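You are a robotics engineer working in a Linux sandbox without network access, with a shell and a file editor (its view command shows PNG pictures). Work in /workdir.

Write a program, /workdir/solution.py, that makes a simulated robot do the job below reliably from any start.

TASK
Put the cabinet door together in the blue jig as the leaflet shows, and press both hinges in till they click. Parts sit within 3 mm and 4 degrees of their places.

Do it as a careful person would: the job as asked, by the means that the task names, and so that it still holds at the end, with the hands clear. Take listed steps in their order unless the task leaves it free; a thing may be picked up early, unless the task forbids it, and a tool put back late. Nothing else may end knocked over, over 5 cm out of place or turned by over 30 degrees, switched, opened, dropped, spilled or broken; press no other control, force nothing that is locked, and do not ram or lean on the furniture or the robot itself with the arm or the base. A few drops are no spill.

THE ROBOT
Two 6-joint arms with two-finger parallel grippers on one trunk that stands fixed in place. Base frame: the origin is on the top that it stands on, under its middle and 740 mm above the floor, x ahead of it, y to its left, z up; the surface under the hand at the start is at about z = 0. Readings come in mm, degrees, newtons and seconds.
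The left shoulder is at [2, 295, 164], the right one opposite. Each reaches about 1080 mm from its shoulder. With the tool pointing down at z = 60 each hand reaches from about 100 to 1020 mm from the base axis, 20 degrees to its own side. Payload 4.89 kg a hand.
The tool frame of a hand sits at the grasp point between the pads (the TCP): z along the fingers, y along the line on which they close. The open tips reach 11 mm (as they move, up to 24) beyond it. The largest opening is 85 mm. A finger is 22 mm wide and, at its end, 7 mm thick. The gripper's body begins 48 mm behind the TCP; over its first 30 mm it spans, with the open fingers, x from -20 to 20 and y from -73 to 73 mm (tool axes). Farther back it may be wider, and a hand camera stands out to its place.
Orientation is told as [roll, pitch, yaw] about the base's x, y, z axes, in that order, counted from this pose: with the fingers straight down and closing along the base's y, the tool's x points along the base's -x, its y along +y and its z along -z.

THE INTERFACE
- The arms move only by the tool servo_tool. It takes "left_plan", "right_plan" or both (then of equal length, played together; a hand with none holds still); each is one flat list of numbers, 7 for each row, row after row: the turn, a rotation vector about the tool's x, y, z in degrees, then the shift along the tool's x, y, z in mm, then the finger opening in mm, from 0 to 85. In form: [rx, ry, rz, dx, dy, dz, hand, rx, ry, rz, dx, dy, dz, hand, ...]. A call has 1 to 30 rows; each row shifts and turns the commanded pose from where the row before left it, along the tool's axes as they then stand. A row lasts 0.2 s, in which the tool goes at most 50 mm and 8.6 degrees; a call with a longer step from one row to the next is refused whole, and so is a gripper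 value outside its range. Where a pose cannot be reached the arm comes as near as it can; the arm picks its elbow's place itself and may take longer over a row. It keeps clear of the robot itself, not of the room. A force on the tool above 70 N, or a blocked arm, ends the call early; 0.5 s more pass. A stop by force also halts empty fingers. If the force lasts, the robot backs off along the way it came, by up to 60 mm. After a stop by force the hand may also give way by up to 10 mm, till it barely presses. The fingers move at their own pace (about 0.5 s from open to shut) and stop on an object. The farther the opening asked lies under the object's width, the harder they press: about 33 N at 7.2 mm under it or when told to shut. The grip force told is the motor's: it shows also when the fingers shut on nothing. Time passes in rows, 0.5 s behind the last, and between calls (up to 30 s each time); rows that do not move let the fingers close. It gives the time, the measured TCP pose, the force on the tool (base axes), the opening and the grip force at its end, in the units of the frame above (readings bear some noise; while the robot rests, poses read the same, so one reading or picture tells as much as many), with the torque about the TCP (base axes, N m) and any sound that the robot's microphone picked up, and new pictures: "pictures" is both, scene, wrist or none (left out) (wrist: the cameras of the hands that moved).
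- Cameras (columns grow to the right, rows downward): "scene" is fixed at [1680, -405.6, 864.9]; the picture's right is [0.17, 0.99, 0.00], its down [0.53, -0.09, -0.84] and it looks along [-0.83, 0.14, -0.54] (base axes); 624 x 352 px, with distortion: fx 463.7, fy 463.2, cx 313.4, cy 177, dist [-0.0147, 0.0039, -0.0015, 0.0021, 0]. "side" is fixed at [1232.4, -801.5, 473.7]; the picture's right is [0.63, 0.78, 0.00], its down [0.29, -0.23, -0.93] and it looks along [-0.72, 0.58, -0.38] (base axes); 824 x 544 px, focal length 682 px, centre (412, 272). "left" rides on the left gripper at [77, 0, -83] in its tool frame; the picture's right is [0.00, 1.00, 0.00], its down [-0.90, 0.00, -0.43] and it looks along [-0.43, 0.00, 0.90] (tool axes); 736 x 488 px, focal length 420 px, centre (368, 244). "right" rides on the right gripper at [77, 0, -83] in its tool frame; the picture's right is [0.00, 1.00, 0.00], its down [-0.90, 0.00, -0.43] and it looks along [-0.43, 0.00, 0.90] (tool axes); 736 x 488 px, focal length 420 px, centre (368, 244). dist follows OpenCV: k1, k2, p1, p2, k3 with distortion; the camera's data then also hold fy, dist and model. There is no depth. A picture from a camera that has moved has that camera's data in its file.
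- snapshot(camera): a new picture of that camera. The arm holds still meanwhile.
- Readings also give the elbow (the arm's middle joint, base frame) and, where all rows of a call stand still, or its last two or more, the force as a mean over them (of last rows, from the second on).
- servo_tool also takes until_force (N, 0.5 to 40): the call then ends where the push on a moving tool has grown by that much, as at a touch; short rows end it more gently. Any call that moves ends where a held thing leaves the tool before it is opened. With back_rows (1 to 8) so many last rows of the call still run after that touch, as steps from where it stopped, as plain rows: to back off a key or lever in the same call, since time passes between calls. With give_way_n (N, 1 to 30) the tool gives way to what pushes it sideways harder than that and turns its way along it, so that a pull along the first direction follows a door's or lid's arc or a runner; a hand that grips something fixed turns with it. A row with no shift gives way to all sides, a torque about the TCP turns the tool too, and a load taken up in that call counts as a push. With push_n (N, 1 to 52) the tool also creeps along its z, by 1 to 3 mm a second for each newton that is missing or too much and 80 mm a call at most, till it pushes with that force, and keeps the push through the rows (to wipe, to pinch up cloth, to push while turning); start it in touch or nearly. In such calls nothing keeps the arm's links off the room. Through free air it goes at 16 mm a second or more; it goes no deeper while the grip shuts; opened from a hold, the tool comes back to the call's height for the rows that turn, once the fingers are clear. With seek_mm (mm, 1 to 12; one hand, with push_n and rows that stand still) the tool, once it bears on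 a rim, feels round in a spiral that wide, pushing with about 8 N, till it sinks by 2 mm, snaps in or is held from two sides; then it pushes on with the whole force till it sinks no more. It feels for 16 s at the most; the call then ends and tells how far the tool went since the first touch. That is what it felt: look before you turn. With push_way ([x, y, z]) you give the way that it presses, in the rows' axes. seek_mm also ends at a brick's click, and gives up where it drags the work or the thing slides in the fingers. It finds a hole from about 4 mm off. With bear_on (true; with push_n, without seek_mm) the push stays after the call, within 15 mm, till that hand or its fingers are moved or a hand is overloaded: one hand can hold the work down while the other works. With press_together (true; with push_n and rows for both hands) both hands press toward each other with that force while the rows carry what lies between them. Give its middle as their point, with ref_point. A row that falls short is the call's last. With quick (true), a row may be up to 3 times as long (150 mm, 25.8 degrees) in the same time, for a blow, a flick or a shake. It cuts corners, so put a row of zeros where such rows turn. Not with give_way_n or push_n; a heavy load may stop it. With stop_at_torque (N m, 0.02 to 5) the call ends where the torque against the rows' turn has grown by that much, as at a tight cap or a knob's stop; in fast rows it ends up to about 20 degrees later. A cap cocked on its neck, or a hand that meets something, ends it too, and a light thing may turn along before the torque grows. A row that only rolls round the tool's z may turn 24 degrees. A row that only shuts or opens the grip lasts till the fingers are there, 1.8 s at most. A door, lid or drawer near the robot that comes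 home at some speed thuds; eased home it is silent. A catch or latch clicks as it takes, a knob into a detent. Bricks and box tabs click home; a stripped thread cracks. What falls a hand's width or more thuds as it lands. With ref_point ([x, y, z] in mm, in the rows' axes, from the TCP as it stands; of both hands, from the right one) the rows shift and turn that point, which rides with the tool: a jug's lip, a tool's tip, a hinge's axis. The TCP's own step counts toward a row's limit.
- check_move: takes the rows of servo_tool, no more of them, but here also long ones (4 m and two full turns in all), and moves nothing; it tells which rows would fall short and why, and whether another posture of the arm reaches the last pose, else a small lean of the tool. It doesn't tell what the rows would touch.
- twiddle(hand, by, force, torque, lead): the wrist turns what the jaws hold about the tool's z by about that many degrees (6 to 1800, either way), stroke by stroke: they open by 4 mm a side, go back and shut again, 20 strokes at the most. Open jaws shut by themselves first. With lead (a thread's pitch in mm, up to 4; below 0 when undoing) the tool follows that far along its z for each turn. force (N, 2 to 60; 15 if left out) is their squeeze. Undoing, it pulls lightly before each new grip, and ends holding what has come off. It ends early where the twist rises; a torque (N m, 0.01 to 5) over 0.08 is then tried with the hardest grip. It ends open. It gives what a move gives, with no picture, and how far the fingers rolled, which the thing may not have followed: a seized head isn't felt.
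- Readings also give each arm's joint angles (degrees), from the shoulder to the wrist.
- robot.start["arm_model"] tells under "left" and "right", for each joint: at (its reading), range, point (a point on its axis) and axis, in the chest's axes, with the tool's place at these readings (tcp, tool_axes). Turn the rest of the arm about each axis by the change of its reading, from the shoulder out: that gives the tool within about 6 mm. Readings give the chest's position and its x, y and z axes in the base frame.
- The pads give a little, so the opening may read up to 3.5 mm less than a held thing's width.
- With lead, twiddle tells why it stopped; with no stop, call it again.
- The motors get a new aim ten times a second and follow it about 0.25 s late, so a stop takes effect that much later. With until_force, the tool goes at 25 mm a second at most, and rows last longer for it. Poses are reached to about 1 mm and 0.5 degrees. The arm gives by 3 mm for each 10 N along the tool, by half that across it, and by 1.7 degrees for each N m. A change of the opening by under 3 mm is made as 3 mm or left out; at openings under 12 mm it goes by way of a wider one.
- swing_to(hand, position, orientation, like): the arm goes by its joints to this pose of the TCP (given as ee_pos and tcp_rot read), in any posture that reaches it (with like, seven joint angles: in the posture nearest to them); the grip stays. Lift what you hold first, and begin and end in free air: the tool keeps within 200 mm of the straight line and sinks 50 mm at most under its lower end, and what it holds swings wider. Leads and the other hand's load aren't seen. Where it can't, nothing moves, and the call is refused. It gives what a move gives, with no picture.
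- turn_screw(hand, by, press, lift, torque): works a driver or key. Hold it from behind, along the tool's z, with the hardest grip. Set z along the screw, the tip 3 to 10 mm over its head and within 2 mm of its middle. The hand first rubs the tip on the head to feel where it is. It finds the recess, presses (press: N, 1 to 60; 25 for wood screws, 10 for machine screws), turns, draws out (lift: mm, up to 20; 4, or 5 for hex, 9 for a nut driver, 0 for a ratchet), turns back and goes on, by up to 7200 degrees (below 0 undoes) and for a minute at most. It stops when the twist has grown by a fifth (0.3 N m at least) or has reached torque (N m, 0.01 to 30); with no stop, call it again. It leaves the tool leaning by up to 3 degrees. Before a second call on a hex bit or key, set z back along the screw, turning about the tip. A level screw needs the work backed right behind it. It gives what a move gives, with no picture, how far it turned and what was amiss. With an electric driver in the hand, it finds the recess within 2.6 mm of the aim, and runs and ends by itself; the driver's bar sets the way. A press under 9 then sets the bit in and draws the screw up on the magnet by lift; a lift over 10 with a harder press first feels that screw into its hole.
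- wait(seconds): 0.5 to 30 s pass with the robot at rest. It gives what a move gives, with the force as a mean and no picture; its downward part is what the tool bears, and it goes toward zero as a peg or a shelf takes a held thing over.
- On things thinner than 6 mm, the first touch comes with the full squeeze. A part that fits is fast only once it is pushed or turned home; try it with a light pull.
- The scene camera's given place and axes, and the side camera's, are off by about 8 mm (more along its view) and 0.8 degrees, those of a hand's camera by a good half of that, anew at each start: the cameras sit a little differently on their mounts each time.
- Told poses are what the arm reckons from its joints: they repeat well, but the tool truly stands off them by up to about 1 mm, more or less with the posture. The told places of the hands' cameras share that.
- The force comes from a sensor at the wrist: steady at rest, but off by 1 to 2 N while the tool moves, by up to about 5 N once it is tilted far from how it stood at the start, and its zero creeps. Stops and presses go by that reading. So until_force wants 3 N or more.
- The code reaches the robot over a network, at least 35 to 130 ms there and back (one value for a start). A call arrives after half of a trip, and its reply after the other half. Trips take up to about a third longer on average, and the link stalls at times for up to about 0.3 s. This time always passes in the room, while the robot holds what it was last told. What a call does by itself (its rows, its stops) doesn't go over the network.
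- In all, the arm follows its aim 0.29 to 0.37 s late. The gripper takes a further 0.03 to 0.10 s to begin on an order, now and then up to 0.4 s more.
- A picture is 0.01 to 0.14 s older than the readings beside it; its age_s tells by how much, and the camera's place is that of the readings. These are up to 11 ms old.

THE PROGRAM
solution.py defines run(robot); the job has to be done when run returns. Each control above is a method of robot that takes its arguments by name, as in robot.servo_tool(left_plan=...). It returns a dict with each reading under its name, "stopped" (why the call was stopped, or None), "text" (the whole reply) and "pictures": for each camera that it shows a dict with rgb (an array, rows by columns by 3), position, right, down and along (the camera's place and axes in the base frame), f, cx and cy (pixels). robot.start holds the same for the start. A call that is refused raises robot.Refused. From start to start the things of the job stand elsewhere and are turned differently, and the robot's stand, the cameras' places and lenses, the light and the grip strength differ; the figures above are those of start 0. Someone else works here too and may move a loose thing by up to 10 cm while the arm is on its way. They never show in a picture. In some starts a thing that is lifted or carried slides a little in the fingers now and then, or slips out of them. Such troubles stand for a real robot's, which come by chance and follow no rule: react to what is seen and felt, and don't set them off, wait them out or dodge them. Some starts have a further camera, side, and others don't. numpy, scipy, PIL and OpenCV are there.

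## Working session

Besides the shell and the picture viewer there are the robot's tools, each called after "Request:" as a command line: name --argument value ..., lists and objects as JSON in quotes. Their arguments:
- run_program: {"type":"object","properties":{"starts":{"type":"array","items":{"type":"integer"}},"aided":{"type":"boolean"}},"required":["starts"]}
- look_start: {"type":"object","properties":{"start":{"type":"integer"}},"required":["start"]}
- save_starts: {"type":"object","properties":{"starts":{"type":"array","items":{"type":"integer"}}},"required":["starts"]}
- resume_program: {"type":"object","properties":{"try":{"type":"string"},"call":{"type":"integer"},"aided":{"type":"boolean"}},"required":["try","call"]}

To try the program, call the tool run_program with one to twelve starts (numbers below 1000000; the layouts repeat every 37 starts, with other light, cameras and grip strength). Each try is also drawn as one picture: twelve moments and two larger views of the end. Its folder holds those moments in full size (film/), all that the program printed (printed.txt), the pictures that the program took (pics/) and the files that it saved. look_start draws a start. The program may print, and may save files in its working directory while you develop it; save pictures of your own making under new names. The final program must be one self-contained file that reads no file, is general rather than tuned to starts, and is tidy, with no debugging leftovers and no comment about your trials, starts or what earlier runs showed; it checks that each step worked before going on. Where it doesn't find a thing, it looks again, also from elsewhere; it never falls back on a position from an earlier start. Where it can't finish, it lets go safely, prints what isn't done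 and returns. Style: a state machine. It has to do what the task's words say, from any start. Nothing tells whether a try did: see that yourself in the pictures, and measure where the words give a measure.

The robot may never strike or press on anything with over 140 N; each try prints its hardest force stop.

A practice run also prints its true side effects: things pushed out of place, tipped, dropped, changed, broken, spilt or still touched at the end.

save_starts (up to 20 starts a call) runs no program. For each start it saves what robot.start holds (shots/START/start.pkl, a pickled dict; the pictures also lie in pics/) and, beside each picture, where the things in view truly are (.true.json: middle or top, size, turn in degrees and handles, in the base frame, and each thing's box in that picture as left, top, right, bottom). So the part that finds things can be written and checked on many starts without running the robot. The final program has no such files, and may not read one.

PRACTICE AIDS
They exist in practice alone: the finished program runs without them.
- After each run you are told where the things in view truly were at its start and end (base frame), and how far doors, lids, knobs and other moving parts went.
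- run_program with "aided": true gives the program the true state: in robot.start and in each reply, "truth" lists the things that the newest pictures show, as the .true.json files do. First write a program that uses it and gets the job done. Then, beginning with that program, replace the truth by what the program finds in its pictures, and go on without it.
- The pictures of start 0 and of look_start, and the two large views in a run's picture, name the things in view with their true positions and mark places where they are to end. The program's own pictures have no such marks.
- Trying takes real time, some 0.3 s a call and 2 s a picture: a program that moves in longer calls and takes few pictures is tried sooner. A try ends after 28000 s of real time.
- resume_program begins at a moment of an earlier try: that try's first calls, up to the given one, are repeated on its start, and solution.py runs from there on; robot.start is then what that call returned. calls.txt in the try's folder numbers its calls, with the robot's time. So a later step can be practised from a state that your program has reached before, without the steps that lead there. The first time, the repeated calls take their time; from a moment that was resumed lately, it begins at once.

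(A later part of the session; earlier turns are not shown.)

```bash
cd /workdir; ls runs | tail -12; grep -v "^lead" runs/020_start0/printed.txt | cut -c1-220 | head -120
```

```text
012_start1
013_start1
014_start1
015_start1
016_start1
017_start1
018_start1
019_start1
020_start0
020_start1
020_start2
020_start8
STATE survey 0.00 0
kit [ 497.73 -222.93    0.34    0.04   -0.07  135.03] 0.88 [array([-2.98,  1.42, -5.95,  0.03, -0.58, -0.03]), array([-3.27, -0.31, -0.86,  0.22, -0.42,  0.11])]
bores [ -11.19 -105.65   42.58  -45.22]
   panel [295.2  40.   74.2] x [-1.  0. -0.] up [-0. -0.  1.] sup 0.93 838 cover 0
   plain stile [ -0.1 -57.9  40. ] x [ 1.  0. -0.] up [-0.  0.  1.] sup 0.95 1454 cover 0
   bored stile [  -0.1 -124.6   40.4] x [ 1.  0. -0.] up [-0. -0.  1.] sup 0.89 979 cover 0
   rail [-336.4   -6.9   22.5] x [-0.65  0.76  0.01] up [ 0.01  1.   -0.  ] sup 0.92 1281 cover 0
   rail [-228.4   59.3   28.6] x [-0.77 -0.59 -0.23] up [-0.23  0.97  0.  ] sup 0.88 916 cover 0
   hinge [ 235.1 -109.8   26.7] x [0. 1. 0.] up [0. 0. 1.] sup 0.86 1496 cover 0
   hinge [ 382.3 -131.    31.9] x [-0.63 -0.61 -0.48] up [-0.48 -0.36  0.8 ] sup 0.85 1182 cover 0
STATE choose 37.30 18
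choose plain stile [0.] [ 0.  40.  52.5]
STATE locate 37.30 18
   plain stile [ -0.1 -58.4  41.4] x [1. 0. 0.] up [0. 0. 1.] sup 0.90 841 cover 0.98
STATE plan 75.10 22
plan right line_up 4.30 43.00 [-0.    0.   29.79] [ 0.  0. -1.] [-1.  0. -0.] [-0.  40.  52.5  0.  -0.  -0. ]
STATE take 75.10 22
there plain stile 0.99 216.67 1.00 [ 0.    0.36  0.21  0.2   0.01 -0.04]
there plain stile 0.95 156.00 1.00 [-0.    0.36 -0.39 -0.2  -0.08 -0.04]
gripped 18.80 [0.7 0.8 0.6] [-0.26  0.12 -0.4   0.22  0.14 -0.06]
lifted 18.80 [-0.2  0.2 -2.4]
STATE carry 93.70 30
STATE line_up 96.50 31
measured [-0.07  0.92 -1.51 -0.15  0.14  0.06] sup 0.87 420 kit 0.87
gate 0 [  0.44 -24.12 127.88   0.    -0.05  -0.04]
measured [-0.11 -0.07  0.5   0.01 -0.11  0.01] sup 0.93 381 kit 0.76
gate 1 [  0.09  -2.31 107.     0.31   0.14   0.08]
measured [ 0.04  0.12 -0.31 -0.13  0.06  0.03] sup 0.85 770 kit 0.78
gate 2 [ 0.28 -0.15 32.68 -0.32 -0.2   0.01]
STATE insert 175.00 73
measured [ 1.89  0.25  0.16  0.26 -0.45  0.12] sup 0.79 419 kit 0.80
seated [ 1.88  0.16 -0.27  0.14 -0.05  0.13]
again the plain stile does not go home
STATE line_up 219.30 96
measured [-1.39  0.01  0.37 -0.14 -0.02 -0.02] sup 0.93 442 kit 0.80
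gate 0 [  0.21 -23.75 128.29   0.    -0.27   0.01]
measured [-0.63 -0.15 -0.18 -0.23 -0.04  0.02] sup 0.79 359 kit 0.80
gate 1 [ -0.37  -2.67 107.63   0.17  -0.01   0.03]
measured [-2.99 -0.03 -0.18  0.05  0.17 -0.1 ] sup 0.85 769 kit 0.80
gate 2 [-2.62 -0.25 33.56 -0.18  0.36 -0.06]
STATE insert 308.90 139
measured [-1.86  0.38 -0.44  0.47 -0.77  0.03] sup 0.81 347 kit 0.68
seated [-1.7   0.26 -0.72  0.4  -0.01  0.07]
   # 159 ["stopped in row 4 (right hand): the force on the tool changed by as much as was asked; the commanded pose now lies on the row's line, as far along as the tool got"] {}
again the plain stile does not go home
STATE line_up 351.40 162
measured [-0.4  -0.4   0.66 -0.64 -0.44  0.03] sup 0.84 336 kit 0.79
gate 0 [  0.15 -23.8  127.89  -0.05   0.15  -0.01]
measured [ 5.25  0.12 -7.21 -0.25 -0.11  0.05] sup 0.93 415 kit 0.72
gate 1 [ -0.49  -3.59 107.08  -0.3   -0.06   0.04]
again the plain stile meets something on its way
STATE line_up 418.00 198
measured [-2.59 -0.03  0.49  0.29  7.22 -0.  ] sup 0.93 508 kit 0.71
gate 0 [ -0.09 -23.72 128.11  -0.03   0.26   0.11]
measured [-1.47  0.46 -0.69  0.1   0.15 -0.06] sup 0.78 481 kit 0.78
gate 1 [  0.6   -2.67 107.23   0.07  -0.19   0.05]
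measured [ 0.18 -0.33  0.48 -0.04 -0.11 -0.1 ] sup 0.87 647 kit 0.77
gate 2 [ 0.17 -0.68 32.92 -0.26  0.    0.02]
STATE insert 496.50 240
measured [ 1.21  0.07  0.21  0.15 -0.53  0.08] sup 0.88 454 kit 0.72
seated [ 2.37  0.02 20.83  0.28 -0.22 -0.06]
again the plain stile does not go home
STATE line_up 527.20 256
measured [ 0.33  0.1   0.09 -0.49  1.28  0.05] sup 0.85 464 kit 0.73
gate 0 [ -0.45 -23.78 127.72  -0.3   -0.04  -0.42]
measured [-0.17 -0.12 -0.43  0.37  0.05  0.03] sup 0.83 433 kit 0.80
gate 1 [ -0.28  -2.88 107.01   0.06   0.01   0.12]
again the plain stile meets something on its way
line_up: the plain stile meets something on its way
STATE recover 583.10 289
STATE set_aside 589.40 291
STATE carry 589.40 291
STATE lay_down 598.10 293
   # 294 ["stopped in row 9 (right hand): the force on the tool changed by as much as was asked; the commanded pose now lies on the row's line, as far along as the tool got"] {}
laid [ 0.56  0.26 16.85  0.06  0.11  0.21] stopped in row 9 (right hand): the force on the tool changed by as much as was asked; the commanded pose now lies on the row's line, as far along as the tool got
STATE choose 605.50 296
STATE survey 605.50 296
kit [ 496.05 -221.46    0.17   -0.02   -0.03  134.96] 0.86 [array([-3.7 ,  2.5 , -6.08,  0.14, -0.5 ,  0.03]), array([-4.65, -0.77, -0.78,  0.21, -0.32,  0.21])]
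   panel [294.   40.   74.8] x [-1.  0. -0.] up [-0.   -0.01  1.  ] sup 0.92 846 cover 0
   plain stile [  7.1 -37.9  39.9] x [ 1.    0.04 -0.  ] up [-0.  0.  1.] sup 0.97 1473 cover 0
   bored stile [  -1.4 -124.7   40.3] x [ 1. -0. -0.] up [-0. -0.  1.] sup 0.95 833 cover 0
   rail [-337.    -6.9   22.5] x [-0.65  0.76  0.  ] up [0. 1. 0.] sup 0.91 1303 cover 0
   rail [-229.7   59.2   23.3] x [-0.8  -0.6  -0.02] up [-0.02  1.   -0.  ] sup 0.88 1033 cover 0
   hinge [ 234.  -109.9   26.8] x [0.   1.   0.01] up [0.01 0.01 1.  ] sup 0.84 1276 cover 0
   hinge [ 381.4 -131.8   31.9] x [-0.63 -0.61 -0.49] up [-0.49 -0.36  0.79] sup 0.84 1109 cover 0
STATE choose 656.90 320
choose plain stile [0.] [ 0.  40.  52.5]
STATE locate 656.90 320
   plain stile [  6.8 -38.1  40.9] x [1.   0.04 0.  ] up [0. 0. 1.] sup 0.96 894 cover 0.99
STATE plan 697.60 326
plan right line_up 4.30 43.00 [-0.    0.   29.79] [ 0.  0. -1.] [-1.  0. -0.] [ 0.  40.  52.5 -0.  -0.   0. ]
STATE take 697.60 326
there plain stile 0.98 217.33 1.00 [ 0.   -0.29  0.32  0.29 -0.06 -0.01]
there plain stile 0.93 147.67 1.00 [ 0.   -0.61 -0.02  0.12 -0.11  0.04]
gripped 18.80 [-1.4  0.1  2.8] [-0.64  0.65 -0.18  0.07  0.03  0.1 ]
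lifted 18.80 [-1.  -1.2 -1.7]
STATE carry 717.50 334
STATE line_up 720.10 335
measured [ 0.58  1.21 -0.15 -0.2   0.04 -0.05] sup 0.88 445 kit 0.88
gate 0 [ -0.39 -24.39 127.53  -0.    -0.2   -0.01]
measured [-0.17 -0.4   0.86  0.17 -0.18 -0.07] sup 0.94 474 kit 0.76
gate 1 [ -0.5   -2.87 107.09  -0.13   0.03  -0.07]
measured [ 0.09  0.34 -0.57 -0.22  0.14 -0.01] sup 0.87 741 kit 0.80
gate 2 [-0.21 -0.16 32.94  0.35  0.07  0.01]
STATE insert 807.30 379
measured [-0.67  0.32 -1.01  0.18  0.02  0.09] sup 0.81 349 kit 0.70
seated [-0.47  0.23 -0.58  0.23 -0.02  0.1 ]
STATE release 834.90 397
released [-0.53  0.48 -0.24  0.29 -0.03  0.06] 0.91
STATE choose 846.80 402
choose rail [-10.5 -10.5 -10.5 -10.5] [-121.6   40.   134. ]
STATE locate 846.80 402
   rail [-338.7   -7.4   21.8] x [-0.65  0.76 -0.  ] up [-0.  1.  0.] sup 0.95 780 cover 0.99
STATE plan 859.40 407
plan right line_up 2.74 81.00 [ 0.   16.87 -9.74] [ 0.   -0.87  0.5 ] [0.   0.5  0.87] [  0.    40.48 134.   180.     0.     0.  ]
STATE take 859.40 407
there rail 0.90 250.00 1.00 [-0.44  0.46  0.67  0.11 -0.01  0.06]
there rail 0.93 150.00 1.00 [-0.32  0.26  0.44  0.07 -0.03  0.05]
gripped 56.80 [-1.8  0.2  2.2] [-0.15 -0.33 -0.22  0.04  0.01  0.05]
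lifted 56.80 [-1.8  0.   0.9]
```

```bash
cd /workdir; grep -v "^lead" runs/020_start2/printed.txt | cut -c1-200 | head -230
```

```text
STATE survey 0.00 0
kit [ 463.68 -187.09    0.55   -0.03   -0.04  135.02] 0.84 [array([ 5.23,  1.74, -0.94, -0.59, -0.17, -0.26]), array([-2.06,  4.27,  1.39,  0.45, -0.21,  0.05])]
bores [-65.4  -15.76 -38.87  42.79]
   panel [295.1  40.2  74. ] x [-1. -0. -0.] up [-0. -0.  1.] sup 0.96 816 cover 0
   plain stile [ -0.1 -58.   40.4] x [-1. -0.  0.] up [ 0. -0.  1.] sup 0.96 1480 cover 0
   bored stile [  -0.1 -124.5   40.8] x [ 1.  0. -0.] up [-0.  0.  1.] sup 0.94 1051 cover 0
   rail [-272.8 -105.6   36.5] x [ 0.77  0.64 -0.01] up [-0.01  1.   -0.  ] sup 0.92 1267 cover 0
   rail [-350.4 -155.2   22.6] x [ 0.28  0.96 -0.01] up [-0.01 -1.    0.  ] sup 0.89 1134 cover 0
   hinge [ 235.  -109.6   26.9] x [0.   1.   0.01] up [0.01 0.   1.  ] sup 0.92 1504 cover 0
   hinge [ 411.4 -114.    25.2] x [ 0.9   0.13 -0.42] up [-0.42  0.06  0.91] sup 0.88 1120 cover 0
STATE choose 53.40 23
choose plain stile [0.] [ 0.  40.  52.5]
STATE locate 53.40 23
   plain stile [  0.7 -57.6  39.4] x [-1. -0.  0.] up [0. 0. 1.] sup 0.94 739 cover 0.95
STATE plan 92.10 28
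plan right line_up 4.30 43.00 [-0.    0.   29.79] [ 0.  0. -1.] [-1.  0. -0.] [-0.  40.  52.5 -0.   0.  -0. ]
STATE take 92.10 28
there plain stile 0.97 213.33 1.00 [ 0.    0.15  1.18  0.11 -0.07 -0.01]
there plain stile 0.93 141.67 1.00 [-0.    0.18  1.07 -0.22  0.03  0.05]
gripped 18.80 [0.2 0.2 0.3] [-0.11  0.17 -0.06  0.16  0.18 -0.07]
lifted 18.80 [ 0.7  0.  -1.5]
STATE carry 111.50 37
STATE line_up 123.10 39
measured [-0.98 -0.11  1.45 -0.23  0.12  0.08] sup 0.95 382 kit 0.90
gate 0 [  0.25 -24.62 127.86  -0.13   0.04  -0.01]
measured [ 0.25 -0.08 -0.33 -0.09  0.04  0.03] sup 0.92 471 kit 0.83
gate 1 [ -0.36  -3.68 106.44  -0.23  -0.02   0.02]
measured [-0.61 -0.04 -0.52  0.18  0.17 -0.09] sup 0.92 695 kit 0.87
gate 2 [ 0.12 -0.26 33.21 -0.15 -0.16  0.03]
STATE insert 203.00 82
measured [ 0.09 -0.22 -0.16 -0.18  0.16  0.19] sup 0.92 343 kit 0.82
seated [ 0.62  0.38  2.65  0.07 -0.1   0.13]
again the plain stile does not go home
STATE line_up 242.20 104
measured [-0.2  -0.02 -0.06 -0.2   0.17 -0.1 ] sup 0.87 354 kit 0.86
gate 0 [  0.17 -23.75 128.17  -0.23   0.37   0.03]
measured [-0.03  0.12  0.09  0.02  0.07  0.04] sup 0.94 385 kit 0.88
gate 1 [  0.26  -2.87 107.26  -0.01  -0.06   0.07]
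measured [ 0.09  0.09  0.01  0.2   0.04 -0.08] sup 0.95 754 kit 0.87
gate 2 [-0.22 -0.17 32.68 -0.21 -0.12  0.09]
STATE insert 329.10 151
measured [ 0.26 -0.27 -0.27 -0.12  0.07  0.  ] sup 0.79 396 kit 0.73
seated [ 0.51 -0.26 -0.09 -0.03  0.16  0.1 ]
STATE release 360.10 170
released [ 0.35 -0.21  0.15  0.04  0.06 -0.01] 0.82
STATE choose 375.30 176
choose rail [6.54 6.65 6.49 6.56] [121.6  40.  134. ]
STATE locate 375.30 176
   rail [-272.5 -105.7   34.6] x [ 0.77  0.64 -0.  ] up [-0.    1.    0.01] sup 0.89 708 cover 0.98
STATE plan 388.00 181
plan right line_up 3.70 81.00 [  0.    13.98 -18.  ] [ 0. -1.  0.] [ 0. -0. -1.] [121.6   39.77 134.   180.    -0.     0.  ]
STATE take 388.00 181
there rail 0.74 308.53 0.99 [-0.04  1.03 -0.24  0.53  0.07 -0.03]
there rail 0.82 232.11 0.99 [ 0.1   0.93 -0.27  0.43  0.05  0.01]
gripped 56.80 [ 0.4 -0.3  0.2] [-0.25  0.54 -0.44 -0.12 -0.11 -0.01]
lifted 56.80 [ 0.1  0.  -0.7]
STATE carry 406.00 189
STATE line_up 413.30 191
measured [-0.39  1.34 -0.68  0.5  -0.    0.19] sup 0.89 505 kit 0.88
gate 0 [-29.76 -10.32  39.7    0.05  -0.08   0.01]
measured [ 0.17 -0.26  0.18 -0.08  0.07 -0.03] sup 0.85 667 kit 0.84
gate 1 [-1.64 -0.24 13.13 -0.02 -0.16  0.05]
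STATE insert 457.70 215
measured [ 0.08 -0.13  0.   -0.03 -0.04 -0.04] sup 0.84 465 kit 0.82
seated [-0.85 -0.36  0.33 -0.05  0.09  0.08]
STATE release 473.00 226
released [-0.77 -0.31  0.47  0.13  0.09  0.19] 0.82
STATE choose 489.10 232
choose rail [0.] [-121.6   40.   134. ]
STATE locate 489.10 232
   rail [-349.6 -155.1   21. ] x [ 0.28  0.96 -0.  ] up [-0.   -1.    0.01] sup 0.83 634 cover 0.96
STATE plan 499.60 237
plan right line_up 2.08 73.00 [  0.   -18.82 -31.04] [0.   0.97 0.26] [ 0.    0.26 -0.97] [-121.6    39.73  134.     -0.   -180.     -0.  ]
STATE take 499.60 237
there rail 0.81 280.22 0.95 [-0.1  -0.34 -0.49 -0.11 -0.07 -0.21]
there rail 0.77 271.95 0.91 [-0.16 -0.43 -0.54 -0.18 -0.08 -0.24]
gripped 57.20 [-0.4  1.   1.4] [ 0.24  0.16  0.57 -0.15  0.11  0.  ]
lifted 57.20 [-0.4  0.7  0.3]
STATE carry 516.00 244
STATE line_up 525.20 246
measured [ 0.76 -0.7  -0.97 -0.19  0.02 -0.31] sup 0.80 597 kit 0.84
gate 0 [29.73 -9.62 39.73  0.02 -0.06 -0.15]
measured [ 0.07  0.19  0.03 -0.06  0.04 -0.13] sup 0.91 825 kit 0.87
gate 1 [ 2.13 -0.64 12.57 -0.02 -0.04 -0.12]
STATE insert 573.40 270
measured [-0.15 -0.03  0.09 -0.03  0.04 -0.06] sup 0.83 618 kit 0.91
seated [-0.17  0.16  0.52  0.12  0.15  0.52]
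STATE release 588.80 281
released [-0.23  0.1   0.61  0.15  0.06  0.45] 0.84
STATE choose 600.50 286
choose panel [0.] [  0.  40. 133.]
STATE locate 600.50 286
   panel [295.  40.  74.] x [-1.  0. -0.] up [-0.   -0.01  1.  ] sup 0.87 407 cover 0.96
STATE plan 609.20 291
plan right line_up 4.57 29.60 [-0.   0.  24.4] [ 0.  0. -1.] [-1.  0. -0.] [ -0.38  39.53 133.    -0.     0.    -0.11]
STATE take 609.20 291
there panel 0.80 80.00 1.00 [ 0.   -0.63  0.07  0.24  0.24  0.27]
there panel 0.55 34.00 0.67 [ 0.   -0.28 -0.01  0.11 -0.01  0.06]
gripped 6.10 [ 0.3 -0.3  0.6] [ 0.04  0.03 -0.07 -0.06 -0.02  0.26]
lifted 6.10 [-0.1  0.2 -1.2]
STATE carry 630.80 300
STATE line_up 643.20 303
measured [-6.71 -0.35 -0.9   0.23  7.58 -0.12] sup 0.95 188 kit 0.89
gate 0 [ -0.47 -22.22 149.51  -0.01  -0.31  -0.03]
measured [-0.17  0.18 -0.22 -0.16  0.01  0.1 ] sup 0.89 310 kit 0.82
gate 1 [ -0.48   0.   128.72   0.33  -0.09  -0.2 ]
STATE insert 686.10 328
measured [-0.13 -0.25 -0.1   0.02 -0.09 -0.12] sup 0.96 141 kit 0.79
seated [ -0.3   -0.4  115.85  -0.55   0.12   0.16]
again the panel does not go home
STATE line_up 714.00 345
measured [ 0.39  0.29  0.44  0.19  0.01 -0.02] sup 0.98 182 kit 0.89
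gate 0 [ -0.09 -22.33 150.07  -0.06   0.12   0.02]
measured [ 0.02  0.08 -0.18 -0.37 -0.06  0.01] sup 0.92 309 kit 0.81
gate 1 [ -0.19   0.14 128.32   0.07   0.27   0.02]
STATE insert 756.00 369
measured [ 1.01  0.04 -0.03  0.61 -8.34  0.11] sup 0.89 116 kit 0.74
seated [-4.29 -0.27 29.09  0.54 -7.97  0.12]
again the panel does not go home
STATE line_up 805.70 392
measured [-0.17 -0.76  0.87 -0.55  0.97 -0.14] sup 0.93 196 kit 0.90
gate 0 [  0.12 -22.01 149.78  -0.05   0.1    0.08]
measured [-0.15  0.47 -1.02  0.2  -0.09  0.13] sup 0.94 311 kit 0.86
gate 1 [ -0.01  -0.09 128.97   0.05   0.     0.12]
STATE insert 847.20 414
measured [ 0.42 -0.25 -0.35  0.32 -3.67 -0.05] sup 0.89 172 kit 0.83
seated [  0.31  -0.48 118.28   0.31  -4.07   0.11]
again the panel does not go home
STATE line_up 871.70 429
measured [ 0.02  0.29  0.07 -0.19 -0.02  0.1 ] sup 0.94 134 kit 0.87
gate 0 [ -0.04 -21.54 149.86   0.09   0.21  -0.11]
measured [-0.6  -0.16 -0.35 -0.02 -0.02 -0.04] sup 0.94 343 kit 0.75
gate 1 [ -0.38  -0.38 128.43   0.07   0.19   0.28]
STATE insert 916.90 454
measured [-0.1  -0.08  0.08  0.03 -1.76 -0.09] sup 0.88 198 kit 0.81
seated [ -0.19  -1.11 120.92  -0.38  -2.17   0.18]
again the panel does not go home
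STATE line_up 941.20 469
measured [ 0.39  0.13 -0.29  0.04  0.07  0.14] sup 0.91 197 kit 0.80
gate 0 [  0.16 -21.77 149.71   0.04  -0.19  -0.19]
measured [ 0.01 -0.06  0.33 -0.13  0.03  0.01] sup 0.94 311 kit 0.83
gate 1 [  0.28  -0.03 129.39   0.31   0.04  -0.11]
STATE insert 980.20 491
measured [ 0.03  0.13 -0.    0.14 -0.58 -0.13] sup 0.98 150 kit 0.81
seated [ -0.39   0.32 123.67   0.26  -0.64   0.27]
again the panel does not go home
insert: the panel does not go home
STATE recover 998.90 503
STATE set_aside 1003.00 504
STATE carry 1003.00 504
STATE line_up 1010.00 506
measured [ 0.06  0.01 -0.3  -0.64  0.01  0.17] sup 0.92 169 kit 0.76
gate 0 [-0.42 -0.44 49.69  0.31 -0.13 -0.22]
measured [-0.35  0.36 -0.16  0.38 -0.07  0.01] sup 0.94 278 kit 0.77
gate 1 [ 0.44 -0.18 26.78 -0.    0.1  -0.04]
STATE insert 1048.80 529
measured [ 0.32 -0.43 -0.23 -0.75  0.03 -0.08] sup 0.83 181 kit 0.77
seated [ 1.3   0.32  0.13 -1.05  0.04  0.02]
STATE release 1074.20 544
released [ 1.14  0.08 -0.58 -0.73  0.03 -0.09] 0.71
STATE choose 1085.40 549
STATE survey 1085.40 549
kit [ 463.45 -187.35    0.65   -0.04   -0.26  134.99] 0.83 [array([ 3.59,  3.69, -0.66, -0.32, -0.01, -0.33]), array([-2.47,  5.14,  1.55,  0.6 , -0.19,  0.14])]
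there rail 0.53 1718.64 0.88 [-0.8  -0.68 -0.07 -0.75  0.27  0.25]
there plain stile 0.90 1066.37 0.98 [-0.08  0.11 -0.09  0.18  0.   -0.02]
   panel [296.   41.3  73.9] x [ 1. -0.  0.] up [ 0.   -0.03  1.  ] sup 0.92 1002 cover 0
   plain stile [ 0.6 40.3 52.3] x [1.   0.01 0.  ] up [0.   0.01 1.  ] sup 0.94 1001 cover 0
   bored stile [   0.  -125.    40.1] x [ 1. -0.  0.] up [0.   0.01 1.  ] sup 0.98 720 cover 0
   rail [113.9  40.2 134.3] x [ 1.    0.01 -0.  ] up [-0.    0.01  1.  ] sup 0.86 1641 cover 0
   rail [-117.7   38.6  134.3] x [-1.   -0.01 -0.  ] up [-0. -0.  1.] sup 0.81 1532 cover 0
   hinge [ 235.1 -110.1   26.3] x [-0.    1.    0.01] up [0.01 0.01 1.  ] sup 0.93 1265 cover 0
   hinge [ 414.2 -113.9   22.8] x [ 0.91  0.13 -0.4 ] up [-0.4   0.06  0.91] sup 0.90 1058 cover 0
STATE choose 1152.60 579
choose rail [-10.5    8.82   8.82 -10.5 ] [121.6  40.  134. ]
STATE locate 1152.60 579
   rail [114.   40.4 133.6] x [ 1.    0.01 -0.  ] up [-0.    0.01  1.  ] sup 0.76 692 cover 0.94
STATE plan 1183.10 583
plan right line_up 4.20 43.00 [-8.    0.   36.29] [ 0.  0. -1.] [-1.  0. -0.] [121.6   41.03 134.    -0.     0.     0.  ]
STATE take 1183.10 583
there rail 0.68 215.99 1.00 [ 0.61 -0.32  0.45  0.05  0.03 -0.13]
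there rail 0.88 215.09 1.00 [ 0.73 -0.45  0.71 -0.06  0.03  0.02]
gripped 18.80 [-0.5 -0.5  0. ] [ 0.06 -0.19 -0.27 -0.05 -0.38 -0.  ]
lifted 18.80 [ 0.  -0.4 -0.8]
STATE carry 1207.10 594
STATE line_up 1208.80 595
measured [-0.29 -1.5   1.01  0.56 -0.09 -0.16] sup 0.88 504 kit 0.79
gate 0 [-29.74 -10.01  39.66  -0.2   -0.06   0.04]
measured [ 0.1  -0.42 -0.94 -0.07 -0.04  0.2 ] sup 0.85 732 kit 0.74
gate 1 [-2.22 -0.07 13.19  0.14  0.1  -0.26]
STATE insert 1251.90 619
measured [ 0.3   0.   -0.02 -0.07  0.01  0.11] sup 0.82 444 kit 0.67
seated [ 0.68 -0.17 -0.09  0.07 -0.19  0.15]
STATE release 1270.50 632
released [ 0.65 -0.42 -0.08  0.37 -0.1   0.12] 0.85
STATE choose 1284.80 638
choose rail [0.] [-121.6   40.   134. ]
STATE locate 1284.80 638
   rail [-116.8   38.6  133.6] x [-1. -0.  0.] up [ 0.   -0.01  1.  ] sup 0.77 698 cover 0.99
STATE plan 1291.80 642
plan right line_up 4.20 43.00 [-8.    0.   36.29] [ 0.  0. -1.] [-1.  0. -0.] [-121.6    38.79  134.      0.      0.    180.  ]
STATE take 1291.80 642
there rail 0.94 216.05 1.00 [ 0.18 -1.62  0.88  0.21 -0.07  0.  ]
there rail 0.82 202.38 1.00 [ 0.18 -1.62  0.79  0.23  0.26  0.07]
gripped 18.80 [-1.  -1.4  0.8] [ 0.81 -0.38  0.17 -0.03 -0.09  0.16]
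lifted 18.80 [-0.2 -0.3 -0.2]
STATE carry 1316.30 651
STATE line_up 1318.20 652
measured [ 0.27  0.32  1.58  0.11 -0.2   2.38] sup 0.68 495 kit 0.85
gate 0 [ 29.86 -10.35  39.98  -0.28   0.08  -0.06]
measured [ 1.68 -0.41 -1.1  -0.25  0.46 -2.84] sup 0.86 870 kit 0.85
gate 1 [ 1.63 -0.26 13.1  -0.13  0.01 -0.29]
STATE insert 1363.30 677
measured [-0.06 -0.36 -0.19 -0.04  0.14  0.17] sup 0.79 476 kit 0.82
seated [-0.52  0.17  0.5   0.01 -0.24  0.27]
STATE release 1381.00 689
released [-0.63  0.05  0.49  0.07 -0.02  0.23] 0.80
STATE choose 1395.70 695
choose panel [0.] [  0.  40. 133.]
STATE locate 1395.70 695
   panel [297.3  39.8  73.4] x [ 1.   -0.01 -0.  ] up [-0.  0.  1.] sup 0.71 375 cover 0.96
STATE plan 1409.90 700
plan right line_up 4.57 29.60 [-0.   0.  24.4] [ 0.  0. -1.] [-1.  0. -0.] [ -0.05  39.81 133.    -0.     0.    -0.14]
STATE take 1409.90 700
there panel 0.86 78.00 1.00 [-0.   -0.7   0.75  0.27  0.14  0.2 ]
there panel 0.50 32.00 0.49 [ 0.   -0.2  -0.    0.08  0.    0.2 ]
gripped 6.10 [-0.5 -0.8  0.4] [ 0.1   0.36 -0.46 -0.04 -0.03 -0.23]
lifted 6.10 [-0.2 -0.5 -1.1]
STATE carry 1428.40 708
STATE line_up 1435.20 710
measured [-0.57  0.37 -0.01  0.12 -0.29  0.49] sup 0.89 208 kit 0.80
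```

```bash
cd /workdir; sed -n 18,150p runs/020_start0/printed.txt | cut -c1-200
```

```text
there plain stile 0.99 216.67 1.00 [ 0.    0.36  0.21  0.2   0.01 -0.04]
there plain stile 0.95 156.00 1.00 [-0.    0.36 -0.39 -0.2  -0.08 -0.04]
gripped 18.80 [0.7 0.8 0.6] [-0.26  0.12 -0.4   0.22  0.14 -0.06]
lifted 18.80 [-0.2  0.2 -2.4]
STATE carry 93.70 30
STATE line_up 96.50 31
measured [-0.07  0.92 -1.51 -0.15  0.14  0.06] sup 0.87 420 kit 0.87
gate 0 [  0.44 -24.12 127.88   0.    -0.05  -0.04]
lead [  0.3  -22.14 126.28   0.    -0.05  -0.04] [-0.   -0.28 -1.4 ] [ 0.03 -0.    0.02]
lead [ -0.41 -19.73 123.58   0.    -0.05  -0.04] [ 0.07 -0.78 -0.6 ] [ 0.1   0.01 -0.  ]
lead [ -0.7  -17.18 121.88   0.    -0.05  -0.04] [-0.28 -0.28  0.1 ] [ 0.01 -0.04  0.05]
lead [ -0.06 -15.7  119.38   0.    -0.05  -0.04] [ 0.42 -0.28 -0.  ] [0.03 0.06 0.02]
lead [ -0.63 -13.29 117.59   0.    -0.05  -0.04] [ 0.42 -0.57 -0.6 ] [0.08 0.05 0.02]
lead [ -0.13 -10.82 115.39   0.    -0.05  -0.04] [-0.14  0.   -0.3 ] [-0.03 -0.01  0.01]
lead [ -0.34  -8.91 112.89   0.    -0.05  -0.04] [-0.35  0.07  0.1 ] [-0.03 -0.04  0.03]
lead [ -0.47  -6.57 111.29   0.     0.05  -0.04] [-0.    0.14 -0.4 ] [-0.04 -0.01  0.01]
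lead [ -0.28  -4.87 108.59   0.    -0.05  -0.04] [ 0.57 -0.57 -0.2 ] [0.07 0.08 0.02]
lead [ -0.49  -2.54 106.99   0.    -0.05  -0.04] [ 0.49 -0.64 -1.  ] [0.08 0.08 0.01]
measured [-0.11 -0.07  0.5   0.01 -0.11  0.01] sup 0.93 381 kit 0.76
gate 1 [  0.09  -2.31 107.     0.31   0.14   0.08]
lead [  0.23  -2.3  103.7    0.31   0.14   0.08] [ 1.06 -0.35 -0.1 ] [0.03 0.14 0.01]
lead [  0.15  -2.37 101.1    0.31   0.14   0.08] [-0.21  0.35  0.1 ] [-0.05 -0.04  0.01]
lead [ 0.15 -2.23 97.9   0.31  0.14  0.08] [0.07 0.64 0.2 ] [-0.12 -0.01 -0.01]
lead [ 0.22 -2.16 95.1   0.31  0.14  0.08] [0.28 0.99 0.1 ] [-0.14  0.01  0.02]
lead [ 0.22 -2.16 91.7   0.31  0.14  0.08] [ 0.21  0.92 -0.5 ] [-0.13  0.04  0.02]
lead [-0.14 -2.22 89.1   0.31  0.14  0.08] [ 0.42  1.27 -0.3 ] [-0.17  0.06  0.03]
lead [ 0.41 -1.08 68.7   0.31  0.14  0.08] [ 0.21 -0.35  0.2 ] [0.03 0.06 0.02]
lead [-0.1  -0.57 48.4   0.31  0.14  0.08] [0.64 0.64 0.1 ] [-0.09  0.08  0.  ]
lead [-0.11 -0.29 45.2   0.31  0.14  0.08] [-0.07  0.35 -0.6 ] [-0.07 -0.01  0.05]
lead [-0.18 -0.5  41.8   0.31  0.14  0.08] [-0.85  0.28  0.3 ] [-0.04 -0.11  0.01]
lead [-0.06  0.09 38.9   0.21  0.04 -0.02] [ 0.35 -0.78  0.1 ] [-0.04  0.03 -0.02]
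lead [-0.06  0.09 35.9   0.21  0.04 -0.02] [-0.21 -0.49 -0.6 ] [-0.02 -0.06 -0.03]
lead [ 0.01  0.07 33.5   0.31  0.04 -0.02] [ 0.28 -0.57 -0.7 ] [ 0.01  0.01 -0.03]
measured [ 0.04  0.12 -0.31 -0.13  0.06  0.03] sup 0.85 770 kit 0.78
gate 2 [ 0.28 -0.15 32.68 -0.32 -0.2   0.01]
STATE insert 175.00 73
lead [ 0.04  0.06 26.19  0.18  0.1   0.01] [-0.78 -0.49  0.2 ] [ 0.06 -0.12 -0.01]
lead [-0.17 -0.15 23.59  0.18  0.1   0.01] [-0.64 -0.78 -0.6 ] [ 0.08 -0.11 -0.01]
lead [-0.03  0.27 20.49  0.18  0.1   0.01] [-0.28 -1.13 -0.  ] [ 0.15 -0.06  0.01]
lead [-0.18  0.27 17.29  0.18  0.1   0.01] [-0.43 -0.57 -0.6 ] [ 0.08 -0.06 -0.01]
lead [ 0.03  0.06 14.59  0.18  0.1   0.01] [-0.07 -1.34  0.3 ] [ 0.18 -0.02 -0.02]
lead [-0.04 -0.   11.39  0.18  0.1  -0.09] [ 0.14 -1.41 -0.  ] [ 0.2   0.01 -0.02]
lead [-0.11  0.21  8.39  0.18  0.1   0.01] [-0.57 -0.42 -0.1 ] [ 0.04 -0.08 -0.02]
lead [-0.19  0.14  5.49  0.18  0.1   0.01] [-0.28 -0.71 -0.1 ] [ 0.09 -0.05 -0.02]
lead [ 0.31  0.07  2.29  0.18  0.1  -0.09] [-0.42 -0.57  1.  ] [ 0.08 -0.08 -0.01]
lead [ 0.   -0.16 -0.42 -0.12 -0.    0.01] [-0.14 -0.    2.1 ] [ 0.11 -0.29  0.07]
lead [-0.16 -0.08  0.48 -0.22  0.3  -0.09] [-0.64 -0.49  0.4 ] [ 0.08 -0.16 -0.  ]
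lead [ 0.3  -0.09 -0.32 -0.12  0.1   0.01] [ 0.07 -0.21  1.7 ] [ 0.07  0.11 -0.03]
lead [-0.   -0.09 -0.41 -0.12  0.4   0.01] [-0.63 -0.64  3.8 ] [0.08 0.22 0.02]
measured [ 1.89  0.25  0.16  0.26 -0.45  0.12] sup 0.79 419 kit 0.80
seated [ 1.88  0.16 -0.27  0.14 -0.05  0.13]
again the plain stile does not go home
STATE line_up 219.30 96
measured [-1.39  0.01  0.37 -0.14 -0.02 -0.02] sup 0.93 442 kit 0.80
gate 0 [  0.21 -23.75 128.29   0.    -0.27   0.01]
lead [  0.49 -22.19 125.69   0.    -0.27   0.01] [-0.5  -0.35 -0.1 ] [ 0.06 -0.06  0.01]
lead [  0.35 -19.65 123.89   0.    -0.27   0.01] [-0.35 -0.07 -0.4 ] [ 0.02 -0.06  0.01]
lead [  0.7  -17.88 121.29   0.    -0.27   0.01] [ 0.71 -0.28  0.3 ] [0.03 0.08 0.02]
lead [  0.35 -15.4  119.8    0.    -0.27   0.01] [ 0.64 -0.64 -0.  ] [0.08 0.11 0.  ]
lead [  0.06 -13.7  117.2    0.    -0.27   0.01] [ 0.07 -1.06 -0.4 ] [ 0.13  0.01 -0.01]
lead [  0.49 -11.44 115.     0.    -0.27   0.01] [ 0.85 -0.71 -0.  ] [ 0.13  0.11 -0.  ]
lead [  0.2   -9.18 112.8    0.    -0.27   0.01] [ 0.28  0.   -0.4 ] [0.01 0.02 0.  ]
lead [  0.49  -7.76 111.1    0.    -0.27   0.01] [0.85 0.14 0.7 ] [0.   0.13 0.  ]
lead [  0.91  -5.35 109.     0.    -0.27   0.01] [ 0.14  0.28 -0.3 ] [-0.02  0.02  0.02]
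lead [  0.48  -3.37 106.4    0.    -0.27   0.01] [-0.57 -0.14 -0.1 ] [ 0.01 -0.07  0.03]
measured [-0.63 -0.15 -0.18 -0.23 -0.04  0.02] sup 0.79 359 kit 0.80
gate 1 [ -0.37  -2.67 107.63   0.17  -0.01   0.03]
lead [ -0.59  -2.88 105.03   0.17  -0.01   0.03] [ 0.64 -0.35  0.3 ] [0.04 0.09 0.  ]
lead [ -0.1   -2.39 101.83   0.17  -0.01   0.03] [0.21 0.78 0.7 ] [-0.13  0.05  0.  ]
lead [ 0.11 -2.17 98.73  0.17 -0.01  0.03] [ 1.06 -0.5  -0.3 ] [0.03 0.14 0.01]
lead [ 0.25 -2.31 95.93  0.17 -0.01  0.03] [0.92 1.06 0.5 ] [-0.17  0.14 -0.01]
lead [-0.1  -2.24 92.93  0.17 -0.01  0.03] [1.34 0.64 0.5 ] [-0.13  0.2   0.  ]
lead [ 0.67 -1.74 89.73  0.17 -0.01  0.03] [0.71 0.14 0.1 ] [-0.06  0.17  0.  ]
lead [ 0.58 -1.09 69.43  0.17 -0.01  0.03] [ 0.35 -0.21  0.4 ] [0.   0.13 0.  ]
lead [ 0.48 -0.37 49.73  0.17 -0.11  0.03] [-2.9   0.64  1.4 ] [-0.21 -0.02 -0.06]
lead [ 0.63 -0.16 44.53  0.17 -0.01  0.03] [0.07 0.64 0.7 ] [-0.16  0.04 -0.01]
lead [ 0.49 -0.16 41.23  0.17 -0.01  0.03] [ 0.28 -0.14 -0.2 ] [-0.01  0.02  0.02]
lead [ 0.35 -0.29 38.43  0.17 -0.01  0.03] [0.57 0.71 0.3 ] [-0.13  0.11 -0.01]
lead [ 0.27 -0.08 35.53  0.17 -0.01  0.03] [0.64 0.92 0.7 ] [-0.15  0.15  0.02]
lead [ 0.52  0.29 33.13  0.07 -0.21  0.03] [-2.47 -0.21  1.1 ] [-0.07  0.   -0.04]
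measured [-2.99 -0.03 -0.18  0.05  0.17 -0.1 ] sup 0.85 769 kit 0.80
gate 2 [-2.62 -0.25 33.56 -0.18  0.36 -0.06]
STATE insert 308.90 139
lead [-2.06 -0.34 27.56 -0.08  0.36 -0.06] [-2.97  0.    1.4 ] [-0.04 -0.18 -0.01]
lead [-2.22 -0.3  24.56  0.12  0.26 -0.07] [0.21 1.62 2.  ] [-0.04 -0.12 -0.05]
lead [-1.87 -0.2  21.86 -0.08  0.26  0.04] [ 2.9 -0.5  2.4] [ 0.05 -0.19 -0.04]
lead [-1.64 -0.34 19.26 -0.08  0.36  0.04] [-1.2   0.49  3.2 ] [-0.07 -0.04 -0.01]
lead [-1.51 -0.42 14.27  0.02  0.36  0.03] [-0.28  0.    0.2 ] [ 0.13 -0.13  0.02]
lead [-1.72 -0.3  13.77  0.12  0.36  0.03] [0.64 1.48 5.4 ] [ 0.14 -0.16  0.02]
lead [-1.3  -0.07 10.17  0.02  0.36  0.03] [0.07 1.34 3.8 ] [ 0.03 -0.16 -0.  ]
lead [-0.95 -0.14  5.97  0.02  0.36  0.03] [ 0.64  0.49 -0.2 ] [-0.01 -0.04 -0.  ]
lead [-0.95  0.24  3.36 -0.08  0.36  0.04] [ 3.61 -0.07  2.4 ] [-0.01 -0.06 -0.  ]
lead [-0.32  0.24  0.49 -0.08  0.76  0.04] [ 0.64 -0.92  0.9 ] [0.07 0.1  0.03]
lead [ 0.17 -0.12 -0.31 -0.08  0.76  0.04] [ 4.18 -0.5   4.9 ] [0.1  0.16 0.01]
measured [-1.86  0.38 -0.44  0.47 -0.77  0.03] sup 0.81 347 kit 0.68
seated [-1.7   0.26 -0.72  0.4  -0.01  0.07]
   # 159 ["stopped in row 4 (right hand): the force on the tool changed by as much as was asked; the commanded pose now lies on the row's line, as far along as the tool got"] {}
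again the plain stile does not go home
STATE line_up 351.40 162
measured [-0.4  -0.4   0.66 -0.64 -0.44  0.03] sup 0.84 336 kit 0.79
gate 0 [  0.15 -23.8  127.89  -0.05   0.15  -0.01]
lead [  0.08 -21.6  125.69  -0.05   0.15  -0.01] [ 1.06 -0.64  0.5 ] [0.08 0.16 0.02]
lead [  0.15 -19.97 123.39  -0.05   0.15  -0.01] [ 0.92 -0.64  0.9 ] [0.06 0.13 0.  ]
lead [  0.15 -17.57 121.49  -0.05   0.15  -0.01] [ 0.28 -0.99  0.3 ] [ 0.11  0.05 -0.  ]
lead [ -0.14 -15.45 119.49  -0.05   0.15  -0.01] [ 0.71 -0.28  0.1 ] [ 0.01  0.1  -0.01]
lead [  0.43 -12.76 117.09  -0.05   0.15  -0.01] [ 0.56 -0.57 -0.5 ] [0.06 0.1  0.01]
lead [  0.   -10.78 114.9   -0.05   0.15  -0.01] [ 1.27 -0.57  0.6 ] [ 0.08  0.2  -0.01]
lead [  0.    -8.79 112.6   -0.05   0.15  -0.01] [ 1.06 -0.92  0.1 ] [0.14 0.17 0.02]
lead [ -0.49  -6.6  111.    -0.05   0.15  -0.01] [1.06 0.07 0.3 ] [-0.01  0.16  0.03]
lead [  0.35  -4.76 108.4   -0.05   0.15  -0.01] [ 0.71 -0.57  0.2 ] [0.05 0.09 0.03]
lead [  0.07  -2.78 107.4   -0.05   0.15  -0.01] [ 0.85 -0.57  0.3 ] [0.04 0.13 0.02]
measured [ 5.25  0.12 -7.21 -0.25 -0.11  0.05] sup 0.93 415 kit 0.72
gate 1 [ -0.49  -3.59 107.08  -0.3   -0.06   0.04]
lead [ -0.63  -3.02 104.58  -0.3   -0.06   0.04] [ 0.64 -0.21  1.3 ] [0.02 0.11 0.01]
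lead [ -0.78  -2.88 101.28  -0.3   -0.06   0.04] [-0.21  0.07  1.5 ] [ 0.01 -0.02 -0.01]
lead [-0.71 -2.8  98.58 -0.3  -0.06  0.04] [-0.28  0.14  1.9 ] [-0.05 -0.04  0.  ]
lead [ 0.29 -3.02 95.99 -0.3   0.24  0.04] [3.61 0.49 4.1 ] [-0.01  0.13 -0.06]
lead [ 0.79 -3.01 93.9  -0.4   0.44  0.04] [4.11 0.84 4.9 ] [-0.06  0.21 -0.05]
lead [ 1.07 -2.95 93.79 -0.3   0.24  0.14] [1.2  0.35 3.1 ] [-0.08  0.1   0.02]
lead [ 2.13 -2.8  90.89 -0.3   0.34  0.04] [3.61 0.35 3.5 ] [-0.03  0.18 -0.01]
lead [ 5.2  -2.37 75.17 -0.4  -0.16  0.24] [10.69  0.62 14.29] [-0.07 -0.04  0.04]
lead [ 5.13 -2.44 74.67 -0.4  -0.16  0.24] [10.91  1.11 18.29] [-0.04 -0.08  0.03]
lead [ 5.07 -2.3  74.48 -0.4  -0.06  0.24] [ 6.31  1.75 16.5 ] [-0.03 -0.07  0.07]
again the plain stile meets something on its way
STATE line_up 418.00 198
measured [-2.59 -0.03  0.49  0.29  7.22 -0.  ] sup 0.93 508 kit 0.71
gate 0 [ -0.09 -23.72 128.11  -0.03   0.26   0.11]
lead [  0.4  -22.24 126.31  -0.03   0.26   0.11] [ 0.64  0.49 -0.  ] [-0.07  0.1   0.  ]
lead [  0.4  -20.11 124.21  -0.03   0.26   0.11] [-0.42  0.85  0.3 ] [-0.12 -0.05  0.01]
lead [  0.12 -17.99 121.82  -0.03   0.26   0.11] [-0.42  0.14  0.6 ] [-0.01 -0.07  0.05]
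lead [  0.33 -15.94 119.42  -0.03   0.26   0.11] [ 0.14  0.28 -0.4 ] [-0.06  0.03  0.02]
lead [  0.54 -13.74 117.12  -0.03   0.26   0.11] [-0.14  0.28  0.2 ] [-0.06 -0.01  0.04]
lead [  0.33 -11.98 115.22  -0.03   0.26   0.11] [ 0.07 -0.49 -0.2 ] [ 0.08 -0.01  0.03]
```

```bash
cd /workdir; sed -n 18,90p runs/020_start2/printed.txt | cut -c1-200
```

```text
there plain stile 0.97 213.33 1.00 [ 0.    0.15  1.18  0.11 -0.07 -0.01]
there plain stile 0.93 141.67 1.00 [-0.    0.18  1.07 -0.22  0.03  0.05]
gripped 18.80 [0.2 0.2 0.3] [-0.11  0.17 -0.06  0.16  0.18 -0.07]
lifted 18.80 [ 0.7  0.  -1.5]
STATE carry 111.50 37
STATE line_up 123.10 39
measured [-0.98 -0.11  1.45 -0.23  0.12  0.08] sup 0.95 382 kit 0.90
gate 0 [  0.25 -24.62 127.86  -0.13   0.04  -0.01]
lead [ -0.15 -21.47 125.46   0.37   0.14  -0.01] [ 0.07 -0.49 -0.4 ] [ 0.11  0.02 -0.01]
lead [  0.2  -19.27 123.66   0.37   0.14  -0.01] [ 0.35 -0.07 -0.4 ] [ 0.04  0.06 -0.01]
lead [  0.27 -17.22 121.26   0.37   0.14  -0.01] [-0.21 -0.21 -0.5 ] [ 0.05 -0.02 -0.02]
lead [  0.41 -15.1  119.66   0.37   0.14  -0.01] [ 0.07 -0.21 -0.3 ] [ 0.06  0.02 -0.01]
lead [  0.27 -12.84 117.46   0.37   0.14  -0.01] [ 0.   0.  -0.6] [0.01 0.01 0.  ]
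lead [  0.13 -10.85 115.46   0.37   0.14  -0.01] [-0.   -0.42 -0.2 ] [ 0.06  0.01 -0.03]
lead [  0.56  -8.31 113.37   0.37   0.14  -0.01] [-0.   -0.14  0.2 ] [ 0.03  0.01 -0.02]
lead [  0.63  -6.4  110.77   0.37   0.14  -0.01] [ 0.07 -0.35 -0.  ] [ 0.06  0.04 -0.02]
lead [ -0.08  -4.27 109.27   0.37   0.14  -0.01] [ 0.14 -0.    0.1 ] [ 0.03  0.04 -0.01]
lead [ -0.07  -2.01 107.57   0.37   0.14  -0.01] [ 0.5   0.07 -0.1 ] [ 0.02  0.09 -0.01]
measured [ 0.25 -0.08 -0.33 -0.09  0.04  0.03] sup 0.92 471 kit 0.83
gate 1 [ -0.36  -3.68 106.44  -0.23  -0.02   0.02]
lead [ -0.43  -2.76 104.14  -0.23  -0.02   0.02] [ 0.14 -0.    0.3 ] [-0.01  0.03  0.01]
lead [ -0.57  -2.76 101.14  -0.23  -0.02   0.02] [ 0.14 -0.    0.2 ] [-0.01  0.03  0.01]
lead [-0.57 -2.62 98.04 -0.23 -0.02  0.02] [-0.07  0.21  0.5 ] [-0.04 -0.    0.02]
lead [-0.57 -2.62 95.04 -0.23 -0.02  0.02] [0.21 0.07 0.7 ] [-0.02  0.04  0.02]
lead [-0.55 -2.54 92.44 -0.23  0.08  0.02] [ 0.14 -0.    0.5 ] [-0.01  0.01  0.02]
lead [-0.05 -2.23 89.04 -0.03  0.08  0.12] [-0.07  0.07  0.8 ] [-0.01 -0.    0.02]
lead [ 0.02 -1.72 68.74 -0.03  0.08  0.12] [-0.07 -0.21  0.3 ] [ 0.04 -0.02  0.02]
lead [-0.4  -0.58 48.84 -0.03  0.08  0.12] [0.42 0.28 0.7 ] [-0.06  0.04  0.03]
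lead [-0.19 -0.22 44.94 -0.03  0.08  0.12] [-0.28  0.14  0.6 ] [-0.04 -0.02  0.01]
lead [ 0.1  -0.5  42.04 -0.03  0.08  0.12] [-0.07  0.07  0.1 ] [-0.02  0.01  0.02]
lead [-0.47  0.07 38.64 -0.03  0.08  0.12] [ 0.07 -0.07  0.2 ] [-0.01 -0.03 -0.02]
lead [-0.26  0.14 35.94 -0.03  0.08  0.12] [ 0.07 -0.35  0.3 ] [ 0.    0.01 -0.02]
lead [-0.11  0.14 33.34 -0.03  0.08  0.12] [-0.14 -0.42  0.4 ] [ 0.01 -0.04 -0.01]
measured [-0.61 -0.04 -0.52  0.18  0.17 -0.09] sup 0.92 695 kit 0.87
gate 2 [ 0.12 -0.26 33.21 -0.15 -0.16  0.03]
STATE insert 203.00 82
lead [ 0.17  0.28 25.81  0.35 -0.26 -0.06] [ 1.98  1.41 -0.1 ] [ 0.07 -0.2  -0.02]
lead [ 0.1   0.45 23.31  0.25 -0.26 -0.06] [-0.57  0.57  1.2 ] [-0.02 -0.16  0.02]
lead [ 0.24  0.45 20.01  0.25 -0.26 -0.06] [-0.78  0.07  1.3 ] [ 0.01 -0.22  0.01]
lead [ 0.4   0.52 20.31  0.25 -0.16 -0.06] [-0.99 -0.28 -0.4 ] [-0.04 -0.19  0.01]
lead [ 0.24  0.31 18.41  0.25 -0.26 -0.06] [-0.99  0.14  1.4 ] [-0.01 -0.17  0.01]
lead [ 0.17  0.52 15.81  0.25 -0.26 -0.06] [-1.06 -0.07  1.3 ] [-0.   -0.21 -0.  ]
lead [ 0.24  0.45 14.01  0.25 -0.26 -0.06] [-0.92  0.07  1.  ] [-0.08 -0.13 -0.01]
lead [ 0.24  0.45 10.91  0.25 -0.26 -0.06] [-0.64  0.21  1.7 ] [-0.05 -0.19 -0.01]
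lead [ 0.24  0.74  8.21  0.25 -0.26 -0.06] [-0.42  0.57  1.1 ] [-0.02 -0.21 -0.02]
lead [ 0.35  0.81  8.61  0.25 -0.06 -0.06] [-0.07  0.21 -0.8 ] [-0.04 -0.1  -0.02]
lead [ 0.33  0.6   5.41  0.25 -0.16 -0.06] [-0.85  0.57  1.  ] [-0.03 -0.18 -0.  ]
lead [ 0.53  0.6   2.81  0.25 -0.26 -0.06] [-1.2   0.49  1.3 ] [-0.01 -0.28 -0.01]
measured [ 0.09 -0.22 -0.16 -0.18  0.16  0.19] sup 0.92 343 kit 0.82
seated [ 0.62  0.38  2.65  0.07 -0.1   0.13]
again the plain stile does not go home
STATE line_up 242.20 104
measured [-0.2  -0.02 -0.06 -0.2   0.17 -0.1 ] sup 0.87 354 kit 0.86
gate 0 [  0.17 -23.75 128.17  -0.23   0.37   0.03]
lead [  0.6  -22.48 126.37  -0.23   0.37   0.03] [ 0.14 -0.14  0.3 ] [0.04 0.01 0.  ]
lead [ -0.39 -19.93 123.77  -0.23   0.37   0.03] [ 0.49 -0.21  0.7 ] [0.03 0.07 0.01]
lead [ -0.18 -17.88 121.68  -0.23   0.37   0.03] [ 0.14 -0.14  0.8 ] [0.02 0.01 0.01]
lead [  0.18 -16.11 119.48  -0.23   0.37   0.03] [ 0.14 -0.28  0.6 ] [ 0.05 -0.02  0.01]
lead [  0.39 -14.06 117.28  -0.23   0.37   0.03] [ 0.21 -0.21  0.4 ] [0.04 0.02 0.01]
lead [ -0.17 -12.36 114.98  -0.23   0.37   0.03] [ 0.21 -0.5   0.5 ] [0.08 0.01 0.01]
lead [ -0.03 -10.09 112.98  -0.23   0.37   0.03] [-0.   -0.14  0.5 ] [ 0.02 -0.02  0.01]
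lead [ -0.03  -7.97 110.68  -0.23   0.37   0.03] [-0.   -0.14  0.4 ] [ 0.02 -0.02  0.02]
lead [  0.18  -5.64 108.89  -0.23   0.37   0.03] [-0.07 -0.5   0.7 ] [ 0.07 -0.01  0.02]
lead [ -0.45  -3.87 106.39  -0.23   0.37   0.03] [ 0.21 -0.35  0.9 ] [0.04 0.01 0.  ]
measured [-0.03  0.12  0.09  0.02  0.07  0.04] sup 0.94 385 kit 0.88
gate 1 [  0.26  -2.87 107.26  -0.01  -0.06   0.07]
lead [  0.26  -2.72 104.66  -0.01  -0.06   0.07] [ 0.14 -0.28  0.3 ] [0.04 0.03 0.01]
lead [  0.19  -2.79 101.36  -0.01  -0.06   0.07] [ 0.07 -0.21 -0.1 ] [0.04 0.02 0.  ]
lead [ 0.27 -2.86 98.26 -0.01 -0.06  0.07] [ 0.28 -0.28 -0.  ] [0.06 0.06 0.02]
lead [ 0.12 -2.72 95.26 -0.01 -0.06  0.07] [ 0.07 -0.21  0.1 ] [0.04 0.04 0.01]
lead [ 0.34 -2.64 92.26 -0.01 -0.06  0.07] [-0.07 -0.21  0.3 ] [0.06 0.01 0.01]
lead [ 0.41 -2.57 89.36 -0.01 -0.06  0.07] [ 0.35 -0.35 -0.3 ] [0.08 0.06 0.01]
lead [ 0.62 -1.5  69.46 -0.01 -0.06  0.07] [0.49 0.07 0.  ] [0.01 0.11 0.02]
```

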